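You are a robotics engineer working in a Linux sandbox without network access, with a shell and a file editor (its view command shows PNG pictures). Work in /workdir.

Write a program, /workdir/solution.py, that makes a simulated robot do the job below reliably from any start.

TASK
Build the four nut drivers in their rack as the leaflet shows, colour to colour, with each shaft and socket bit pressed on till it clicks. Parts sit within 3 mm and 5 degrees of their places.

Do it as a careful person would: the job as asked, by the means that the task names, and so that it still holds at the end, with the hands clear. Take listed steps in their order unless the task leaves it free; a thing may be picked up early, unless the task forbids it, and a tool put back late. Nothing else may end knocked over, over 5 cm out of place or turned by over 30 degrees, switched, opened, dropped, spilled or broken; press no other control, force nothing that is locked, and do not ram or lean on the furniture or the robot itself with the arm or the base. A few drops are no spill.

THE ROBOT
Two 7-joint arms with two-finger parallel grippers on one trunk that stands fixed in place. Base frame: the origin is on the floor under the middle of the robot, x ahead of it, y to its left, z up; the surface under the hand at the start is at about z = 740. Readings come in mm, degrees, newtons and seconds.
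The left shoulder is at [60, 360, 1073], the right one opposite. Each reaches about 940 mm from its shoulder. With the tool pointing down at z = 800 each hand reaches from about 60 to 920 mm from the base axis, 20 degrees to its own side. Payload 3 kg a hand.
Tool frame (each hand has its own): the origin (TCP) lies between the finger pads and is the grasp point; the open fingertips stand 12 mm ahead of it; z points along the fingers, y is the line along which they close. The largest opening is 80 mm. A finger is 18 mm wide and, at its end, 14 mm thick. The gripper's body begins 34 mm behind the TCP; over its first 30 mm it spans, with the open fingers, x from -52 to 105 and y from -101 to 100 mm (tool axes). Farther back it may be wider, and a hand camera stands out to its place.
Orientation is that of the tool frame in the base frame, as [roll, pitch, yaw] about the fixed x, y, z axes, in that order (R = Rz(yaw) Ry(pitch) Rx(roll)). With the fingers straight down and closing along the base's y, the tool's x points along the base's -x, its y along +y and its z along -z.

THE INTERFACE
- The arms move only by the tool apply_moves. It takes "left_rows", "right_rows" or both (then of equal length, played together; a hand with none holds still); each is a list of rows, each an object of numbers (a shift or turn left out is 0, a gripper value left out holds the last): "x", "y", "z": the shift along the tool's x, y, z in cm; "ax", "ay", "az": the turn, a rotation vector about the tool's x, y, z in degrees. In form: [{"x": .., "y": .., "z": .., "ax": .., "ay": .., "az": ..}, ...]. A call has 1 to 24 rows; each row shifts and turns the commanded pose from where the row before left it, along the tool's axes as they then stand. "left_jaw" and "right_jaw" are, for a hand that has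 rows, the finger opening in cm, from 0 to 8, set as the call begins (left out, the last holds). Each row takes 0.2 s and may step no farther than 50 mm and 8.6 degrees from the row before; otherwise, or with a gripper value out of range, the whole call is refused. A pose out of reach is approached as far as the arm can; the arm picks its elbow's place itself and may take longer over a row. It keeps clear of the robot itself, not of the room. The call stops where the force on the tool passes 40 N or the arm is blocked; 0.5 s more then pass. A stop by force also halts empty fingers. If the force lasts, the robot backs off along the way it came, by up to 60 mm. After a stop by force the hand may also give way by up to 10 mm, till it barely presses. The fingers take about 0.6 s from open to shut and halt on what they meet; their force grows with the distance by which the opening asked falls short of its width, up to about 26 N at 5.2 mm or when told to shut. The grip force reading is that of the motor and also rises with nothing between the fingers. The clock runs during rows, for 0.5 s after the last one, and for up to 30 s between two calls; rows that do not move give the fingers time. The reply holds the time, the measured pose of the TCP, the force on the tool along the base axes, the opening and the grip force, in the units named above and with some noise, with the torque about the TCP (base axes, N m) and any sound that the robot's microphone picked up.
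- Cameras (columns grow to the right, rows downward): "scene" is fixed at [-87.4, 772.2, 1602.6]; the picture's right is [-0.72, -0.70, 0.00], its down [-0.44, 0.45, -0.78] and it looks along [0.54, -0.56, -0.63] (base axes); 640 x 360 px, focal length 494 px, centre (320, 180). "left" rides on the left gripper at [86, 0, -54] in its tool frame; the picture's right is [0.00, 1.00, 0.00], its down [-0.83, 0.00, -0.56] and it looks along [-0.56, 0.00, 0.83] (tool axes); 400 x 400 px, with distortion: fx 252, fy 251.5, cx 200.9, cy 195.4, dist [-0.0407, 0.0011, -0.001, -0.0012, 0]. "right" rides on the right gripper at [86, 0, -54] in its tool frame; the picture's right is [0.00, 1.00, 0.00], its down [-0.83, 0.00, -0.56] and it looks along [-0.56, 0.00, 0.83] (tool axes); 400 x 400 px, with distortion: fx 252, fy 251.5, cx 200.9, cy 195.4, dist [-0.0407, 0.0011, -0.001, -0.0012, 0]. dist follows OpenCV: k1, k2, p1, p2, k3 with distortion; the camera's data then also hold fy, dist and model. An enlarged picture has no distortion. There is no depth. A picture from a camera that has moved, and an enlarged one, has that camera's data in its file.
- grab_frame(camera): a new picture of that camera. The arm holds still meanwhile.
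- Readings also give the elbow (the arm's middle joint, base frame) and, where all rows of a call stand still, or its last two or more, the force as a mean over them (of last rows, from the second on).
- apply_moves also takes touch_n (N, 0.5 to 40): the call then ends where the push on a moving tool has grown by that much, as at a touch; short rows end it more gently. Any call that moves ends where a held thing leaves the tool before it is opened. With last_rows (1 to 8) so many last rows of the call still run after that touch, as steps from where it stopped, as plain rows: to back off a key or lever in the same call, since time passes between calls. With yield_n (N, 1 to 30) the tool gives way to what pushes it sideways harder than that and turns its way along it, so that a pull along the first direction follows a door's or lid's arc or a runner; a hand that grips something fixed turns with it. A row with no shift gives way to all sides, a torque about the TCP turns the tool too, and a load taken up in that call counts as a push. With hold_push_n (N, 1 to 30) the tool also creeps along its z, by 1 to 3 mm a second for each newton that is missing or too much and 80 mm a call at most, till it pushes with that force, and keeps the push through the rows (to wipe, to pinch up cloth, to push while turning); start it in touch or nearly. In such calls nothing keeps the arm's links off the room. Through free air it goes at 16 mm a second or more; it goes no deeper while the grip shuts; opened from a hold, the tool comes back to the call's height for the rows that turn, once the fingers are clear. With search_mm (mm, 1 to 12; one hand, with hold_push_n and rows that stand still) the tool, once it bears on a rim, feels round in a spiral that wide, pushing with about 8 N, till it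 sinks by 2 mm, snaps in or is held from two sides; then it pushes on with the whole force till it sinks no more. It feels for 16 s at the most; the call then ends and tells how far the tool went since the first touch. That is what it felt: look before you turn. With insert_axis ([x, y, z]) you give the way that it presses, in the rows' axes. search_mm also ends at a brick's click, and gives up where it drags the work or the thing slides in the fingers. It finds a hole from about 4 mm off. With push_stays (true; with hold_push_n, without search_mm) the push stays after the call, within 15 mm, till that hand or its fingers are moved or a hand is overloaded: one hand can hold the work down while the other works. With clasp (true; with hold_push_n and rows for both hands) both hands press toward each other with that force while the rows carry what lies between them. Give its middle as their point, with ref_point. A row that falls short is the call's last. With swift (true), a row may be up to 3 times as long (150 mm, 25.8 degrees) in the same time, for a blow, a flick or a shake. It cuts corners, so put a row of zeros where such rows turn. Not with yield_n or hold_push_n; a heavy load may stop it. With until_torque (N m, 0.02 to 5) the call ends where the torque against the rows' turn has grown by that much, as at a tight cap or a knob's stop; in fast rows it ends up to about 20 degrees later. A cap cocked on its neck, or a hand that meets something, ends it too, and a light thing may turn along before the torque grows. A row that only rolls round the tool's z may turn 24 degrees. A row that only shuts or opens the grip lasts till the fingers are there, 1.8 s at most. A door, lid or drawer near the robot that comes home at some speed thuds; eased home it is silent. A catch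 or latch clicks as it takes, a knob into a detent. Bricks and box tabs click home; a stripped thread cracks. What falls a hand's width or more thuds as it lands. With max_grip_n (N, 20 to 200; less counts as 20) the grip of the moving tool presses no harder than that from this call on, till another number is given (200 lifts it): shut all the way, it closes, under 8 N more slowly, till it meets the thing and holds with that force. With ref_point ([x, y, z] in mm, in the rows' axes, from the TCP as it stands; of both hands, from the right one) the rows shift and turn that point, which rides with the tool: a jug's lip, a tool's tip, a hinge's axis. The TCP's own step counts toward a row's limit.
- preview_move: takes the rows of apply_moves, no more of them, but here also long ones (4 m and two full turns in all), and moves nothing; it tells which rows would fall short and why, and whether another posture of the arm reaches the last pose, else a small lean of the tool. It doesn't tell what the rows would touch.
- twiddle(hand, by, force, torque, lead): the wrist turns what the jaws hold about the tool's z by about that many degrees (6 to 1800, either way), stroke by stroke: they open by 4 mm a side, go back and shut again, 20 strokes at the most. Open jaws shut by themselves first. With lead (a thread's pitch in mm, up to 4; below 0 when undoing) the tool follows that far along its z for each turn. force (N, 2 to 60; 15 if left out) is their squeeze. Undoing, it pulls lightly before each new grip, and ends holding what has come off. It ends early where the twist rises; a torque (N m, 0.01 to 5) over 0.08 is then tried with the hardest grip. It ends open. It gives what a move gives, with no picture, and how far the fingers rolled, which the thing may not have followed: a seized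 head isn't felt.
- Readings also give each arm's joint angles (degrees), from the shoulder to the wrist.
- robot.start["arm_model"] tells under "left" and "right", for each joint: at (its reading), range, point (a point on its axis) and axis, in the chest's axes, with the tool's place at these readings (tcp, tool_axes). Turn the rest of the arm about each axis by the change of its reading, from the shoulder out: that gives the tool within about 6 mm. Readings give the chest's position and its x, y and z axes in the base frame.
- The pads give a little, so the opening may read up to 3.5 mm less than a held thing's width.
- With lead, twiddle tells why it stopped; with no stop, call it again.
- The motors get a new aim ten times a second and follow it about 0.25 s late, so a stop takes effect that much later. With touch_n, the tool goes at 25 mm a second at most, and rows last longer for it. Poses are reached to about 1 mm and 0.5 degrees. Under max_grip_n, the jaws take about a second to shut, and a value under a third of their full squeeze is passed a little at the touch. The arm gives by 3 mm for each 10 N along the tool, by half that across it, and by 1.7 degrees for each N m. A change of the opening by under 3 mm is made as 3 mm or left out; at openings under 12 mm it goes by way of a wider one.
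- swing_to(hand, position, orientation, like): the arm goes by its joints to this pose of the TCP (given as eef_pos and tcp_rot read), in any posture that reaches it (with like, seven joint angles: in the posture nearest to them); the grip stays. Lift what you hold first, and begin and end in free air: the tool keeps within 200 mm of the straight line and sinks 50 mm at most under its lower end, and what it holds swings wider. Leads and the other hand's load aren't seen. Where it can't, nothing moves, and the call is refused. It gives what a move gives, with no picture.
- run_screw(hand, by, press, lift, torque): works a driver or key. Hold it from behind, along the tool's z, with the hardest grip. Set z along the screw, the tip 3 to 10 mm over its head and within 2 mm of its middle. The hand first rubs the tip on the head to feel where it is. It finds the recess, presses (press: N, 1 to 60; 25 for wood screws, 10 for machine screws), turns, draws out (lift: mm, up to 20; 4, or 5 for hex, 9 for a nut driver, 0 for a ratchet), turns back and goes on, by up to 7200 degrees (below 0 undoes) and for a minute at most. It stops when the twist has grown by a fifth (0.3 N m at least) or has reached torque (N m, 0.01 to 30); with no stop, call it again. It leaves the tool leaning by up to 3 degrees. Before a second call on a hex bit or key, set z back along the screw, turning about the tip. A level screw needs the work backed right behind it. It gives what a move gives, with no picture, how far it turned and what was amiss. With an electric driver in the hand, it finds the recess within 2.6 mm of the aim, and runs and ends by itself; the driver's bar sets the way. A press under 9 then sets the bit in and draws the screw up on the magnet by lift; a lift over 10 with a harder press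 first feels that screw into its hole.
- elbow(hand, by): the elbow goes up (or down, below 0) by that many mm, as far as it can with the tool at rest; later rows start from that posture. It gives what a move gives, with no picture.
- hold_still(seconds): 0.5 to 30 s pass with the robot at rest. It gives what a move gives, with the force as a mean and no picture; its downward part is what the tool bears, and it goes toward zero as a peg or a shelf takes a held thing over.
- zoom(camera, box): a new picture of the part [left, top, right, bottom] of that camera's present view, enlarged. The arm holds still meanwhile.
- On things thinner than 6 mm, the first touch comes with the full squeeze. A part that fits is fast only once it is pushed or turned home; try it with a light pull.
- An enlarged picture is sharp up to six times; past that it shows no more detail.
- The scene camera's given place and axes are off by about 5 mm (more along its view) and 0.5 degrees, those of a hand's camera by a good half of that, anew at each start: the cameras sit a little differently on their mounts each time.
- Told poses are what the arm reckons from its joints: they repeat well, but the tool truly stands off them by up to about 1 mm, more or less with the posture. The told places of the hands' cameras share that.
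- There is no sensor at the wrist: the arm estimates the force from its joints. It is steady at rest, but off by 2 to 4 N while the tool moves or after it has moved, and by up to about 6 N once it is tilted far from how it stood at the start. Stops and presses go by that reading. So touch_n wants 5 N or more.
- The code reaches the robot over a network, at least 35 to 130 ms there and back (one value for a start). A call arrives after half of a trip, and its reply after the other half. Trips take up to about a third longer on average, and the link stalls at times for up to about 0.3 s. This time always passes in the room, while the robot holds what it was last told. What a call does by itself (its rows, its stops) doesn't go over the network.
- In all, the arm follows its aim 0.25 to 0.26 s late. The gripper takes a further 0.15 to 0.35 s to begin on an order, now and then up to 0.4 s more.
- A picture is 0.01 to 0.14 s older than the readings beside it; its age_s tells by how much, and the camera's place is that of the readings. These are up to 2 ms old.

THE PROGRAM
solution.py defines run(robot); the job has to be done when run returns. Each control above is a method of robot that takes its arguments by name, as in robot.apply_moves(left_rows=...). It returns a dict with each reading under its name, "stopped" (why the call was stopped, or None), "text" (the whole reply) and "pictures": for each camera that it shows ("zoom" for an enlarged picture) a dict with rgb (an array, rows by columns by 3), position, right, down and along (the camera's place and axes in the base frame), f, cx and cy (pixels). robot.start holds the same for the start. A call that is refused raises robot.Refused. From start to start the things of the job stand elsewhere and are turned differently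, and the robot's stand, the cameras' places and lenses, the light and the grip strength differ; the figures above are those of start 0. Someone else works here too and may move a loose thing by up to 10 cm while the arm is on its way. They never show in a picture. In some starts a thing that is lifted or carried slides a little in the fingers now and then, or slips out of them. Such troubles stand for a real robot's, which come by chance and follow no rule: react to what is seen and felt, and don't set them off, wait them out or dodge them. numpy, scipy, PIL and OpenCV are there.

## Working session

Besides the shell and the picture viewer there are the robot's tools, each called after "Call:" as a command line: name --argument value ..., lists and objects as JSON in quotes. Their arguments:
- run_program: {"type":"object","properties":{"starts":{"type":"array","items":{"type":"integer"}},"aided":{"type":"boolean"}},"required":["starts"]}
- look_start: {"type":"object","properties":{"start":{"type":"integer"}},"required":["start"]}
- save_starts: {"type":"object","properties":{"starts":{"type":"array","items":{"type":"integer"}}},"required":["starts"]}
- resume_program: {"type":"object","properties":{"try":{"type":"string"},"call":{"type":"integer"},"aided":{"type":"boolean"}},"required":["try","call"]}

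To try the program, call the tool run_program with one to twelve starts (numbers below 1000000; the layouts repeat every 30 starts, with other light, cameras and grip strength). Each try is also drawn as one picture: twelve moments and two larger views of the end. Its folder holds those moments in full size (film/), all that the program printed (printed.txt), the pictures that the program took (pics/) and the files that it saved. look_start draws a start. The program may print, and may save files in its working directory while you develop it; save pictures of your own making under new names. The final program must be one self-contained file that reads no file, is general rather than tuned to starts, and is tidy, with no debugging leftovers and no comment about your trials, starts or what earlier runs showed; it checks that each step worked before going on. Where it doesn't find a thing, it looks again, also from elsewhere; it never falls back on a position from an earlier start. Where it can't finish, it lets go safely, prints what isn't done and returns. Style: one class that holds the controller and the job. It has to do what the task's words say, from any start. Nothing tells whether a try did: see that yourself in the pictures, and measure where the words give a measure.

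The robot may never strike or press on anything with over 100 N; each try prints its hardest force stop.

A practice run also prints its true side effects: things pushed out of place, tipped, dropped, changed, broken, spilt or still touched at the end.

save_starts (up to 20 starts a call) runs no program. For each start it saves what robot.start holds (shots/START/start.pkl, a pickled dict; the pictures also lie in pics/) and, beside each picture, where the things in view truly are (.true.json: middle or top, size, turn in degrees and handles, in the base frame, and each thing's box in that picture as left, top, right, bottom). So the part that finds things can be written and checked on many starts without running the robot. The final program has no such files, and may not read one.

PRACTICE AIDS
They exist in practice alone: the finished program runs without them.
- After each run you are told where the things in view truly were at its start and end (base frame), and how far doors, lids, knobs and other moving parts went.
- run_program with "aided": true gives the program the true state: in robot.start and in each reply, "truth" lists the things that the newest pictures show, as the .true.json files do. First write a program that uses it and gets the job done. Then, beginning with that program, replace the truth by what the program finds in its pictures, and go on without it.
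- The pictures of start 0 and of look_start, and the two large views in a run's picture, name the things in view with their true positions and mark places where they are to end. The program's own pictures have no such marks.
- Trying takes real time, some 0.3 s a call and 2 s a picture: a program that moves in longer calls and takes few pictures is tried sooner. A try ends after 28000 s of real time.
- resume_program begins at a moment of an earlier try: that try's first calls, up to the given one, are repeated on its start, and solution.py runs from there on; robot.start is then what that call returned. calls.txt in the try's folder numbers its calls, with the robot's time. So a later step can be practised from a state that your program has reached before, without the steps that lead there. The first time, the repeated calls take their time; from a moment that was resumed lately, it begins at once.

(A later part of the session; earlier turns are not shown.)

```bash
cd /workdir && wc -l src/*.py && cat src/a_geom.py src/b_vision.py
```

```text
   207 src/a_geom.py
   377 src/b_vision.py
    56 src/c_arm.py
   208 src/d_base.py
   134 src/e_room.py
   271 src/f_find.py
   560 src/g_job.py
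  1813 total
"""Builds the four nut drivers in their rack: handles, then shafts, then socket bits.

Lengths are in mm, angles in degrees, forces in N. A pose is a pair (position, rotation matrix), or a stack of such.
A part's own z runs from its base, the end that goes in first (butt, round pin, square hole), to its top.
"""
import itertools
from types import SimpleNamespace

import cv2
import numpy as np
from scipy.optimize import least_squares
from scipy.spatial.transform import Rotation

EX, EY, EZ = np.eye(3)
LEVEL = EX, EY
SIDE = {'left': 1, 'right': -1}
OTHER = {'left': 'right', 'right': 'left'}
COLOURS = ('yellow', 'green', 'red', 'blue')
KINDS = ('handle', 'shaft', 'bit')

# The kit. Places are given from the middle of the board's top, or from the middle of the rack's foot.
TABLE, BOARD_TOP = 740, 749
BOARD = (-120, -315, -9), (120, 315, 0)
STAND = (-94, 38, 0), (-66, 232, 35)
RACK = ((-22, -128, 0), (22, 128, 46)), ((-42, -140, 0), (42, 140, 4.5))
PEG_Y = -60, -110, -160, -210
CRADLE_Y = {'red': -275, 'yellow': 210, 'green': -210, 'blue': 275}
STAND_Y = {'red': 160, 'yellow': 60, 'green': 210, 'blue': 110}
HOLE_Y = {'red': 96, 'yellow': 32, 'green': -32, 'blue': -96}
HOLE_RADIUS, HOLE_FLOOR, RACK_TOP = 13.8, 13, 46
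BIT_RADIUS = {'red': 6.1, 'yellow': 6.85, 'green': 7.65, 'blue': 9.1}

HOVER = 45  # how far a hand stays back from a grasp before and after it
USUAL_PITCHES = range(-36, 37, 12)  # how far the fingers may lean in their own plane to grip a part
ALL_PITCHES = sorted({*range(-36, 37, 4), *range(-84, 85, 12)})
GIVE = .45  # how far an arm gives for each N that it pushes with

# Heights along each kind of part: its length, the middle of its colour, how far it goes in, and its base's height in
# a finished driver; where it is gripped from the top, from the side with the top left free, and just to be moved.
SIZES = {'handle': SimpleNamespace(length=92, middle=41, depth=33, base=0,
                                   top_grip=81, side_grips=(55, 45, 35, 25), any_grips=(46, 34, 58, 20, 80)),
         'shaft': SimpleNamespace(length=96, middle=47, depth=32, base=60,
                                  top_grip=64, side_grips=(39, 32), any_grips=(47, 39, 55, 31, 63, 85)),
         'bit': SimpleNamespace(length=25, middle=11, depth=8, base=148,
                                top_grip=25, side_grips=(1.3,), any_grips=(12.5, 6.5, 18.5, 1.5, 23.5))}


# ---------------------------------------------------------------- geometry

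def unit(v):
    v = np.asarray(v, float)
    return v / np.maximum(np.linalg.norm(v, axis=-1, keepdims=True), 1e-12)


def turn(axis, degrees):
    return Rotation.from_rotvec(unit(axis) * np.asarray(degrees, float)[..., None], degrees=True).as_matrix()


def rotvec(R):
    return Rotation.from_matrix(R).as_rotvec(degrees=True)


def angle(a, b):
    return np.degrees(np.arccos(np.clip((unit(a) * unit(b)).sum(-1), -1, 1)))


def frame(z, y):
    """The rotation with the given z axis and a y axis as near to y as can be."""
    z = unit(z)
    x = unit(np.cross(y + 1e-6 * np.roll(y, 1, -1), z))
    return np.stack(np.broadcast_arrays(x, np.cross(z, x), z), -1)


def compose(a, b):
    return a[0] + (a[1] @ b[0][..., None])[..., 0], a[1] @ b[1]


def inverse(a):
    R = a[1].swapaxes(-1, -2)
    return -(R @ a[0][..., None])[..., 0], R


def shifted(pose, by):
    return pose[0] + by, pose[1]


def backed(pose, by):
    """A tool pose drawn back along its fingers."""
    return shifted(pose, -by * pose[1][..., 2])


def apart(a, b, mm=2, degrees=1):
    return np.linalg.norm(a[0] - b[0]) > mm or np.linalg.norm(rotvec(a[1].T @ b[1])) > degrees


def some(poses, which):
    return poses[0][which], poses[1][which]


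def ranked(merit, most):
    """The indices of the best merits, without those that are -inf."""
    return np.argsort(-merit)[:min(most, np.isfinite(merit).sum())]


def best_of(poses, merit):
    return [some(poses, k) for k in ranked(merit, 10)]


def to_world(pose, points):
    return np.asarray(points, float) @ pose[1].T + pose[0]


def to_local(pose, points):
    return (np.asarray(points, float) - pose[0]) @ pose[1]


def aligned(pairs):
    """The pose on the board's top that best takes the first point of each pair to the second."""
    own, seen = (np.array(points) * (1, 1, 0) for points in zip(*pairs))
    R = Rotation.align_vectors(np.vstack([seen - seen.mean(0), EZ]), np.vstack([own - own.mean(0), EZ]))[0].as_matrix()
    return seen.mean(0) - R @ own.mean(0) + BOARD_TOP * EZ, R


def circle(n):
    a = np.arange(n) * 2 * np.pi / n
    return np.column_stack([np.cos(a), np.sin(a), np.zeros(n)])


def grid(*values):
    """All combinations of the values, as one flat array for each."""
    return [a.ravel() for a in np.meshgrid(*(np.array(v, float) for v in values), indexing='ij')]


DOWN = frame(-EZ, EY)
ORIGIN = np.zeros(3), np.eye(3)
PARK = {hand: (np.array([400, 560 * side, 1060.]), DOWN) for hand, side in SIDE.items()}


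def profile(kind, colour):
    """A part's outline as rows of (height, radius, whether the stretch up to the next row is coloured)."""
    r = BIT_RADIUS[colour]
    handle = [(0, 0, 1), (.02, 11, 1), (2, 13, 1), (69, 13, 1), (74, 11.4, 1), (78, 11.4, 1), (82, 13, 0),
              (90, 13, 1), (91.98, 10.8, 1), (92, 0, 0)]
    shaft = [(0, 0, 0), (.02, 2, 0), (1.5, 3.5, 0), (32, 3.5, 1), (32.02, 5.9, 1), (62, 5.9, 1), (64, 3.8, 0),
             (80, 3.8, 0), (82.5, 5.8, 0), (88, 5.8, 0), (88.02, 3.7, 0), (94, 3.7, 0), (95.98, 2.2, 0), (96, 0, 0)]
    bit = [(0, 0, 0), (.02, r - .7, 0), (.7, r, 0), (3, r, 1), (19, r, 0), (24.3, r, 0), (24.98, r - .7, 0), (25, 0, 0)]
    driver = handle[:-1] + [(s + 60, q, c) for s, q, c in shaft[4:]]
    return np.array({'handle': handle, 'shaft': shaft, 'bit': bit, 'driver': driver}[kind], float)


def bounds(shape):
    """The box round a turned shape, as a list of one (low corner, high corner)."""
    length, r = shape[:, :2].max(0)
    return [((-r, -r, 0), (r, r, length))]


def gripper_boxes(width):
    """The hand as boxes (low corner, high corner) in the tool frame, for one opening or several.

    The first six are the fingers, from their tips up."""
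    finger = np.array([((-9, 0, -5), (9, 14, 12)), ((-10, 7, -16), (10, 21, -5)), ((-10.5, 7, -34), (10.5, 27, -16))])
    body = [((-20, -101, -60), (20, 101, -34)), ((-31, -101, -108), (31, 101, -60)), ((-52, -16, -83), (-20, 16, -47)),
            ((74, -14, -84), (108, 14, -52)), ((30, -14, -100), (84, 14, -72)), ((-43, -88, -148), (43, 43, -108)),
            ((-43, -43, -260), (43, 43, -148))]
    shut = np.sort([box * (1, side, 1) for box in finger for side in (1, -1)] + body, 1)
    return shut + np.multiply.outer(width / 2, np.outer([1, -1] * 3 + [0] * len(body), EY)[:, None])


def solids(pose, boxes):
    """Boxes in the frame of a pose as solids in the room: rows of (middle, half sizes, three axes)."""
    boxes, axes = np.asarray(boxes, float), pose[1].swapaxes(-1, -2)
    middles = boxes.mean(-2) @ axes + pose[0][..., None, :]
    rows = np.empty(middles.shape[:-1] + (5, 3))
    rows[..., 0, :], rows[..., 1, :], rows[..., 2:, :] = middles, np.ptp(boxes, axis=-2) / 2, axes[..., None, :, :]
    return rows


def tops(rows):
    """How high each solid reaches."""
    return rows[:, 0, 2] + (rows[:, 1] * abs(rows[:, 2:, 2])).sum(1)


def rods(a, b, radius, before=0, beyond=0):
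    """A square rod from each point a to its point b, as sets of one solid."""
    length = np.linalg.norm(b - a, axis=-1)[..., None, None, None]
    return solids((a, frame(b - a, EZ)), [(-radius, -radius, -before), (radius, radius, beyond)] + length * [0 * EZ, EZ])


def clearance(sets, others, enough=40):
    """How far each set of solids stays from the other solids at least; below 0 where they overlap."""
    result = np.full(len(sets), float(enough))
    if not len(sets):
        return result
    middles, reach = sets[..., 0, :].reshape(-1, 3), np.linalg.norm(sets[..., 1, :], axis=-1)
    away = np.linalg.norm(others[:, 0] - np.clip(others[:, 0], middles.min(0), middles.max(0)), axis=1)
    for other in others[away < np.linalg.norm(others[:, 1], axis=1) + reach.max() + enough]:
        outside = np.maximum(abs((sets[..., 0, :] - other[0]) @ other[2:].T) - other[1], 0)
        near = np.nonzero(np.linalg.norm(outside, axis=-1) < reach + enough)
        rows = sets[near]
        if not len(rows):
            continue
        # Two boxes are as far apart as their shadows on any line; face normals and edge crossings are the lines to try.
        own, its = rows[:, 2:], np.broadcast_to(other[2:], rows[:, 2:].shape)
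        lines = unit(np.concatenate([own, its, np.cross(own[:, :, None], its[:, None]).reshape(-1, 9, 3) + 1e-9], 1))
        gap = (abs(lines @ (rows[:, 0] - other[0])[..., None]) - abs(lines @ own.swapaxes(1, 2)) @ rows[:, 1, :, None])[..., 0]
        np.minimum.at(result, near[0], (gap - abs(lines @ other[2:].T) @ other[1]).max(1))
    return result


# ---------------------------------------------------------------- pictures

def project(view, points):
    local = (points - view.eye) @ view.axes.T
    return view.f * local[..., :2] / np.maximum(local[..., 2:], 1) + view.centre


def rays(view, pixels):
    flat = (np.asarray(pixels, float) - view.centre) / view.f
    return unit(np.concatenate([flat, np.ones_like(flat[..., :1])], -1) @ view.axes)


def in_picture(pixels, rim=3):
    return ((pixels > rim) & (pixels < 399 - rim)).all(-1)


def sample(image, pixels):
    flat = pixels.reshape(len(pixels), -1, 2).astype(np.float32)
    values = cv2.remap(image, flat, None, cv2.INTER_LINEAR, borderMode=cv2.BORDER_REPLICATE)
    return values.reshape(pixels.shape[:-1] + image.shape[2:])


def channel(view, name):
    """How strongly each pixel has one of the four colours or is pale like paper (0 to 1), or how dark it is."""
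    if name not in view.channels:
        r, g, b = cv2.split(cv2.GaussianBlur(view.rgb, (0, 0), .7))
        total = r + g + b + (40 if name == 'red' else 15)
        u, v = (r - g) / total, (b - g) / total
        value = {'red': lambda: np.minimum(u + v - .03, u - .05) / .33,
                 'yellow': lambda: np.minimum(-v - .08 - .25 * u, 3 * u + .15) / .22,
                 'green': lambda: np.minimum(.08 - u, .06 - 2 * v) / .3,
                 'blue': lambda: (v - .35 * u + .12) / .3,
                 'pale': lambda: np.minimum(1 - abs(u) / .15, total / 300),
                 'dark': lambda: 1 - np.log(total / 15) / 4}[name]()
        view.channels[name] = 4 * value if name == 'dark' else np.clip(value, 0, 1)
    return view.channels[name]


def tinted(view, colour, faint=False):
    """Which pixels have a colour, clearly or even faintly. Grey things lie partway between the wood and blue or green."""
    return (channel(view, colour) > {'blue': .65, 'green': .55}.get(colour, .4) * (1 - .35 * faint)).astype(np.uint8)


def cast(shape, eye, directions):
    """Follows rays from an eye to a turned part (in its own frame): the distance, and whether the spot is coloured."""
    s0, s1, r0 = shape[:-1, 0], shape[1:, 0], shape[:-1, 1]
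    slope = (shape[1:, 1] - r0) / (s1 - s0)
    rise, radius = directions[:, 2:], r0 + slope * (eye[2] - s0)
    a = (directions[:, :2] ** 2).sum(1, keepdims=True) - (slope * rise) ** 2
    b = directions[:, :2] @ eye[:2, None] - slope * rise * radius
    square = b * b - a * (eye[:2] @ eye[:2] - radius ** 2)
    t = (-b + np.sqrt(np.maximum(square, 0)) * np.array([-1, 1])[:, None, None]) / np.where(abs(a) < 1e-12, 1e-12, a)
    height = eye[2] + t * rise
    t = np.where((square > 0) & (height >= s0) & (height <= s1) & (t > 0), t, np.inf).min(0)
    return t.min(1), np.isfinite(t.min(1)) & (shape[t.argmin(1), 2] > 0)


def hidden(view, points):
    """Whether one of the view's screens (the hands, the rack, the stand) stands before each point, or round it."""
    middles, halves, axes = view.screens[:, 0], view.screens[:, 1], view.screens[:, 2:]
    eye = np.einsum('nij,nj->ni', axes, view.eye - middles)
    step = np.einsum('nij,pj->pni', axes, points - view.eye) + 1e-9
    t0, t1 = (-halves - eye) / step, (halves - eye) / step
    enter, leave = np.minimum(t0, t1).max(2), np.maximum(t0, t1).min(2)
    return ((enter < leave) & (enter < 1) & (leave > 0)).any(1)


def turned_outline(shape, eye):
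    """Where a turned part's colour ends as seen from the eye: points, normals that point out of the colour,
    and how far inside that edge is expected to show, since gloss washes the colour out along the flanks."""
    points, tangents, inset = [], [], []
    reach, bearing = np.hypot(eye[0], eye[1]), np.arctan2(eye[1], eye[0])
    for i, (s0, r0, coloured) in enumerate(shape[:-1]):
        if r0 > 0 and (coloured or shape[i - 1, 2]):
            ring = circle(int(5 * r0) + 12)
            points.append(ring * r0 + s0 * EZ)
            tangents.append(np.cross(EZ, ring))
            inset += [0] * len(ring)
        s1, r1 = shape[i + 1, :2]
        slope = (r1 - r0) / (s1 - s0)
        cosine = (r0 + slope * (eye[2] - s0)) / max(reach, 1e-6)
        if coloured and s1 - s0 > 1 and abs(cosine) < 1:
            heights = np.arange(s0 + .5, s1, 1.)[:, None]
            for flank in bearing + np.arccos(cosine) * np.array([-1, 1]):
                out = np.array([np.cos(flank), np.sin(flank), 0])
                points.append(out * (r0 + slope * (heights - s0)) + heights * EZ)
                tangents.append(np.tile(EZ + slope * out, (len(heights), 1)))
                inset += [.025 * r0] * len(heights)
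    points = np.vstack(points)
    normals = unit(np.cross(np.vstack(tangents), points - eye))
    _, coloured = cast(shape, eye, unit(np.vstack([points + .06 * normals, points - .06 * normals]) - eye))
    ahead, behind = coloured.reshape(2, -1)
    keep = ahead != behind
    return points[keep], np.where(behind[:, None], normals, -normals)[keep], np.array(inset)[keep]


def drawn_outline(points, tangents, outward, eye):
    normals = unit(np.cross(tangents, points - eye))
    return points, normals * np.sign((normals * outward).sum(1, keepdims=True)), np.zeros(len(points))


def rims(middles, radius, eye):
    """The outline of level circles."""
    ring = np.tile(circle(36), (len(middles), 1))
    return drawn_outline(np.repeat(np.reshape(middles, (-1, 3)), 36, 0) + radius * ring, np.cross(EZ, ring), ring, eye)


def strokes(lines, eye):
    """The outline of straight edges, each given as (from, to, the direction that leaves the dark side)."""
    lines = np.array(lines, float)
    share = np.linspace(.15, .85, 10)[:, None]
    points = np.vstack([a + (b - a) * share for a, b, _ in lines])
    return drawn_outline(points, np.repeat(lines[:, 1] - lines[:, 0], 10, 0), np.repeat(lines[:, 2], 10, 0), eye)


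def outline(thing, view, others=()):
    """The edges that a thing should show in a view: points and normals in the base frame, pixels and pixel normals,
    insets, and which of them are bare: rims of steel, that may be lighter or darker than what lies beside them."""
    eye = to_local(thing.pose, view.eye)
    if thing.kind == 'rack':
        edges = rims([(0, y, RACK_TOP) for y in thing.holes], HOLE_RADIUS, eye)
    else:
        edges = strokes(thing.lines, eye) if thing.kind == 'lines' else turned_outline(thing.shape, eye)
    faces = [end * EZ for end, out in ((0, -1), (25, 1)) if thing.kind == 'bit' and out * unit(eye - end * EZ)[2] > .72]
    points, normals, inset = map(np.concatenate, zip(edges, rims(faces, BIT_RADIUS.get(thing.colour, 0) - .5, eye)))
    bare = np.arange(len(points)) >= len(edges[0])
    points, normals = to_world(thing.pose, points), normals @ thing.pose[1].T
    pixels = project(view, points)
    keep = in_picture(pixels)
    if thing.kind != 'lines':
        keep &= ~hidden(view, points)
    for other in others:
        if other is not thing and other.shape is not None:
            for side in (-1.5, 1.5):
                sight = (points + side * normals - view.eye) @ other.pose[1]
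                distance, coloured = cast(other.shape, to_local(other.pose, view.eye), unit(sight))
                keep &= (distance > np.linalg.norm(sight, axis=1)) & (bare | ~coloured | (other.colour != thing.colour))
    return points[keep], normals[keep], pixels[keep], unit(normals[keep] @ view.axes[:2].T), inset[keep], bare[keep]


def scale(view, point):
    """Pixels for each mm at a point."""
    return view.f / max((point - view.eye) @ view.axes[2], 10)


def slide(thing, view, reach, others=(), ways=None):
    """Shifts a thing along the given ways, or else across the line of sight, to where its outline lies best on the picture."""
    points, normals, _, across, inset, bare = outline(thing, view, others)
    if len(points) < 12:
        return np.zeros(3)
    every = len(points) // 90 + 1
    points, across, bare = (points - normals * inset[:, None])[::every], across[::every], bare[::every]
    k = scale(view, points.mean(0))
    ways = frame(points.mean(0) - view.eye, view.axes[1]).T[:2] if ways is None else np.atleast_2d(ways)
    step = max(1., min(.5 * k, reach * k / 10), reach * k / 30 * (len(ways) - 1))
    ticks = np.arange(-int(reach * k / step), int(reach * k / step) + 1) * step / k
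    shifts = np.column_stack(grid(*[ticks] * len(ways))) @ ways
    pixels, gap = project(view, points + shifts[:, None]), (step + 1) * across
    images = [cv2.GaussianBlur(channel(view, name), (0, 0), step / 2) for name in (thing.colour, 'dark')]
    coloured, shaded = (sample(image, pixels - gap) - sample(image, pixels + gap) for image in images)
    merit = (np.clip(np.where(bare, abs(shaded) / 2, coloured), -.6, .6) * in_picture(pixels)).mean(1)
    shift = shifts[(merit - .03 * (shifts ** 2).sum(1) / reach ** 2).argmax()]
    thing.pose = shifted(thing.pose, shift)
    return shift


def align(view, thing, reach, others):
    """Shifts a view so that it shows a thing where that is taken to be: the two arms do not quite agree on places."""
    shift = slide(thing, view, reach, others)
    thing.pose, view.eye, view.doubt = shifted(thing.pose, -shift), view.eye - shift, 2


def find_edges(view, name, pixels, across, bare, reach):
    """For each pixel, how far along its normal the channel drops most steeply, and by how much."""
    n = int(reach) + 4
    ticks = np.arange(-n, n + 1.)
    line = pixels[:, None] + ticks[:, None] * across[:, None]
    sideways = across[:, None, ::-1] * (1.5, -1.5)
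    kernel = np.array([[.25, .4, .35, 0, -.35, -.4, -.25]], np.float32)
    coloured, shaded = (cv2.filter2D(sum(sample(channel(view, which), line + k * sideways) for k in (-1, 0, 1)) / 3, -1, kernel)
                        for which in (name, 'dark'))
    drop, ticks = np.where(bare[:, None], np.tanh(abs(shaded)) / 2, coloured)[:, 3:-3], ticks[3:-3]
    best = (drop * np.exp(-.5 * (ticks / reach) ** 2))[:, 1:-1].argmax(1) + 1
    before, peak, after = (drop[np.arange(len(drop)), best + k] for k in (-1, 0, 1))
    bend = np.minimum(before - 2 * peak + after, -1e-4)
    return ticks[best] + np.clip(.5 * (before - after) / bend, -1, 1), peak


def fit(things, views, others=()):
    """Moves the things, within their doubts, till their outlines lie on the edges in the views.

    Each view may shift as a whole by its own doubt, so that things seen together are placed well relative to each other.
    Sets each thing's pose and, for each view, its match: the share of its outline that was found."""
    n, everything = len(things), list(things) + list(others)
    eyes = [view.eye for view in views]
    gloss = 6 * n + 3 * len(views)
    state = np.zeros(gloss + n * len(views))
    prior = np.eye(len(state))
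    for i, thing in enumerate(things):
        axes, place, lean = thing.doubt
        prior[6 * i:6 * i + 3, 6 * i:6 * i + 3] = axes / np.square(place) @ axes.T
        prior[6 * i + 3:6 * i + 6, 6 * i + 3:6 * i + 6] = axes / np.radians(lean) ** 2 @ axes.T
    prior[6 * n:gloss, 6 * n:gloss] = np.diag(np.repeat([view.doubt ** -2. for view in views], 3))
    starts = [thing.pose for thing in things]
    pivots = [middle(thing) for thing in things]
    for reach in (2, 2, 1.2, .8, .5, .5, .35, .35):
        normal, pull = prior.copy(), -prior @ state
        for (i, thing), (j, view) in itertools.product(enumerate(things), enumerate(views)):
            thing.match = thing.match if j else [0.] * len(views)
            points, normals, pixels, across, inset, bare = outline(thing, view, everything)
            if len(points) < 12:
                thing.match[j] = None
                continue
            k = scale(view, points.mean(0))
            offset, drop = find_edges(view, thing.colour, pixels, across, bare, max(3., reach * k))
            distance = np.linalg.norm(points - view.eye, axis=1)
            miss = (rays(view, pixels + offset[:, None] * across) * normals).sum(1) * distance
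            miss += inset * (1 + state[gloss + j * n + i])
            noise = .06 + .4 / k
            weight = np.clip(drop / .3, 0, 1) ** 2 / (1 + (miss / max(noise, reach / 2.5)) ** 2) ** 2 / (6 * noise ** 2)
            rows = np.zeros((len(points), len(state)))
            rows[:, 6 * i:6 * i + 3] = normals
            rows[:, 6 * i + 3:6 * i + 6] = np.cross(points - pivots[i] - state[6 * i:6 * i + 3], normals)
            rows[:, 6 * n + 3 * j:6 * n + 3 * j + 3] = -normals
            rows[:, gloss + j * n + i] = -inset
            normal += rows.T * weight @ rows
            pull += rows.T @ (weight * miss)
            filled = np.mean(bare | (sample(channel(view, thing.colour), pixels - max(3., 1.2 * k) * across) > .25))
            thing.match[j] = min(1, 2 * filled) * np.mean((drop > .1) * np.exp(-.5 * (miss / (2.5 * noise)) ** 2))
        state += np.linalg.solve(normal, pull)
        for i, thing in enumerate(things):
            R = Rotation.from_rotvec(state[6 * i + 3:6 * i + 6]).as_matrix() @ starts[i][1]
            thing.pose = pivots[i] + state[6 * i:6 * i + 3] - R @ thing.pivot, R
        for j, view in enumerate(views):
            view.eye = eyes[j] + state[6 * n + 3 * j:6 * n + 3 * j + 3]
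    for view, eye in zip(views, eyes):
        view.fitted_eye, view.eye = view.eye, eye


def model(kind, colour, pose=None, doubt=None, **more):
    """A thing to fit. Its doubt is (axes, mm along each, degrees about each)."""
    shape = None if kind in ('rack', 'lines') else profile(kind, colour)
    more.setdefault('pivot', EZ * (SIZES[kind].middle if kind in SIZES else 90 if kind == 'driver' else 0))
    return SimpleNamespace(kind=kind, colour=colour, pose=pose, doubt=doubt, shape=shape, match=[], **more)


def middle(thing):
    return to_world(thing.pose, thing.pivot)


def thickness(part):
    return 2 * part.shape[:, 1].max()


def ends(thing):
    return to_world(thing.pose, np.outer(thing.shape[[0, -1], 0], EZ))


def posed(thing, at, axis):
    """The pose that puts the middle of a part at a point, with its z along the axis."""
    R = frame(axis, np.cross(axis, EZ) + .01 * EY)
    return at - R @ thing.pivot, R


def quality(thing):
    """The mean match over the views that could show a thing."""
    return np.mean([match for match in thing.match if match is not None] or [0.])


def marks_at_top(part, views):
    """How much more a part's surface changes where its top and base differ than it would if it lay the other way round."""
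    size, changes, ring = SIZES[part.kind], np.zeros(2), circle(36)
    heights = np.linspace(*{'shaft': (78, 91), 'bit': (-1.2, 1.5)}[part.kind], 8)[:, None, None]
    radius = .9 * np.interp(2 * size.middle - heights.min(), *part.shape[:, :2].T)
    for view in views:
        facing = ring[ring @ unit(to_local(part.pose, view.eye) - part.pivot) > .45]
        strips = [to_world(part.pose, radius * facing + h * EZ) for h in (heights, 2 * size.middle - heights)]
        if len(facing) and all(in_picture(project(view, s)).all() and hidden(view, s.reshape(-1, 3)).mean() < .2 for s in strips):
            light = np.log(cv2.GaussianBlur(view.rgb, (0, 0), .8) + 15)
            changes += [abs(np.diff(sample(light, project(view, s)), axis=0)).mean() for s in strips]
    return (changes[0] - changes[1]) / (changes.sum() + 1e-6)


def neck_at_top(handle, views):
    """By how many mm a handle's colour is narrower where its neck should be than it is as near the other end."""
    heights, radii = (values.reshape(2, -1, 1) for values in grid((74, 75, 76, 77, 78, 8, 7, 6, 5, 4), np.arange(-15.75, 16, .5)))
    widths = []
    for view in views:
        points = to_world(handle.pose, heights * EZ + radii * unit(np.cross(EZ, to_local(handle.pose, view.eye))))
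        pixels = project(view, points)
        shown = (in_picture(pixels) & ~hidden(view, points.reshape(-1, 3)).reshape(2, -1)).all(0)
        values = sample(channel(view, handle.colour), pixels)
        full = np.minimum(1, values / (np.percentile(values, 70, axis=1, keepdims=True) * .6 + .01))
        widths.append(32 * (full * shown).mean(1))
    return np.diff(np.mean(widths, 0))[0]


def lay_out(marks, views, near, spans):
    """The level pose within spans (x, y, yaw) of a point that best puts marks (channel, points, weight) on the views."""
    best = np.array([*near[:2], 0.])
    for spans, steps in ((spans, (7, 7, 3)), ((8, 8, 4), (1.5, 1.5, .5))):
        xs, ys, yaws = (b + step * np.arange(-(span // step), span // step + 1) for b, span, step in zip(best, spans, steps))
        x, y = grid(xs, ys)
        places = np.column_stack([x, y, np.full(len(x), near[2])])[:, None]
        merit = np.zeros((len(yaws), len(x)))
        for (i, yaw), view, (name, points, weight) in itertools.product(enumerate(yaws), views, marks):
            pixels = project(view, places + np.array(points) @ turn(EZ, yaw).T)
            merit[i] += weight * (sample(channel(view, name), pixels) * in_picture(pixels)).mean(1)
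        i, k = np.unravel_index(merit.argmax(), merit.shape)
        best = np.array([x[k], y[k], yaws[i]])
    return (places[k, 0], turn(EZ, yaws[i])), merit.max()


def covered(points, views, colour):
    """Whether a colour fills the surroundings of each point in every view that shows it, and in one at least."""
    shares = []
    for view in views:
        pixels = project(view, points[:, None] + np.column_stack(grid((-13, -4, 4, 13), (-13, -4, 4, 13), [0])))
        shown = in_picture(pixels).all(1) & ~hidden(view, points)
        shares.append(np.where(shown, sample(tinted(view, colour), pixels).mean(1), np.nan))
    return (np.fmin.reduce(shares) > .35) & (np.fmax.reduce(shares) > .6)


def blobs(view, mask, known):
    """The patches of a mask outside the known solids: each with its line of sight, long axis and angular size."""
    signs = np.column_stack(grid(*[(-1, 1)] * 3))
    for solid in known:
        corners = solid[0] + signs * solid[1] @ solid[2:]
        if ((corners - view.eye) @ view.axes[2]).min() > 10:
            cv2.fillConvexPoly(mask, cv2.convexHull(project(view, corners).round().astype(np.int32)), 0)
    gap = int(3 * scale(view, view.eye + 250 * view.axes[2])) | 1
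    count, labels = cv2.connectedComponents(cv2.morphologyEx(mask, cv2.MORPH_CLOSE, np.ones((gap, gap), np.uint8)))
    found = []
    for k in range(1, count):
        pixels = np.argwhere(labels == k)[:, ::-1]
        if len(pixels) > 8:
            spread, axes = np.linalg.eigh(np.cov(pixels.T))
            sight = rays(view, pixels.mean(0) + np.outer([0, 1], axes[:, 1]))
            shrink = (sight[0] @ view.axes[2]) ** 1.5 / view.f
            found.append(SimpleNamespace(eye=view.eye, sight=sight[0], along=unit(sight[1] - sight[0]),
                                         size=np.sqrt(12 * abs(spread)) * shrink))
    return found


def at_height(blob, z):
    return blob.eye + blob.sight * (z - blob.eye[2]) / min(blob.sight[2], -.05)


def crossing(points, directions):
    """The point nearest to some lines."""
    across = np.eye(3) - directions[:, :, None] * directions[:, None]
    return np.linalg.solve(across.sum(0), np.einsum('nij,nj->i', across, points))


def triangulate(thing, views, others):
    """Finds a roughly placed thing in each of several views by itself, then fits it to them all."""
    start, sights = thing.pose, []
    for view in views:
        thing.pose, view.doubt = start, .8
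        slide(thing, view, 10, others)
        sights.append(unit(middle(thing) - view.eye))
    thing.pose = shifted(thing.pose, crossing(np.array([view.eye for view in views]), np.array(sights)) - middle(thing))
    fit([thing], views, others)


def squareness(bit, view, height):
    """How much more the edges on one end face of a bit run like a square's than like a hexagon's."""
    radius = BIT_RADIUS[bit.colour]
    x, y = np.meshgrid(*[np.arange(-radius, radius, .2)] * 2)
    face = sample(channel(view, 'dark'), project(view, to_world(bit.pose, np.stack([x, y, 0 * x + height], -1))))
    along_y, along_x = np.gradient(cv2.GaussianBlur(face, (0, 0), 1.2))
    slopes = (along_x + 1j * along_y)[np.hypot(x, y) < radius - 1.5]
    weight = np.minimum(abs(slopes), np.percentile(abs(slopes), 90)) ** 2 + 1e-12
    square, hexagon = (abs(weight @ np.exp(1j * corners * np.angle(slopes))) for corners in (4, 6))
    return (square - hexagon) / weight.sum()
```

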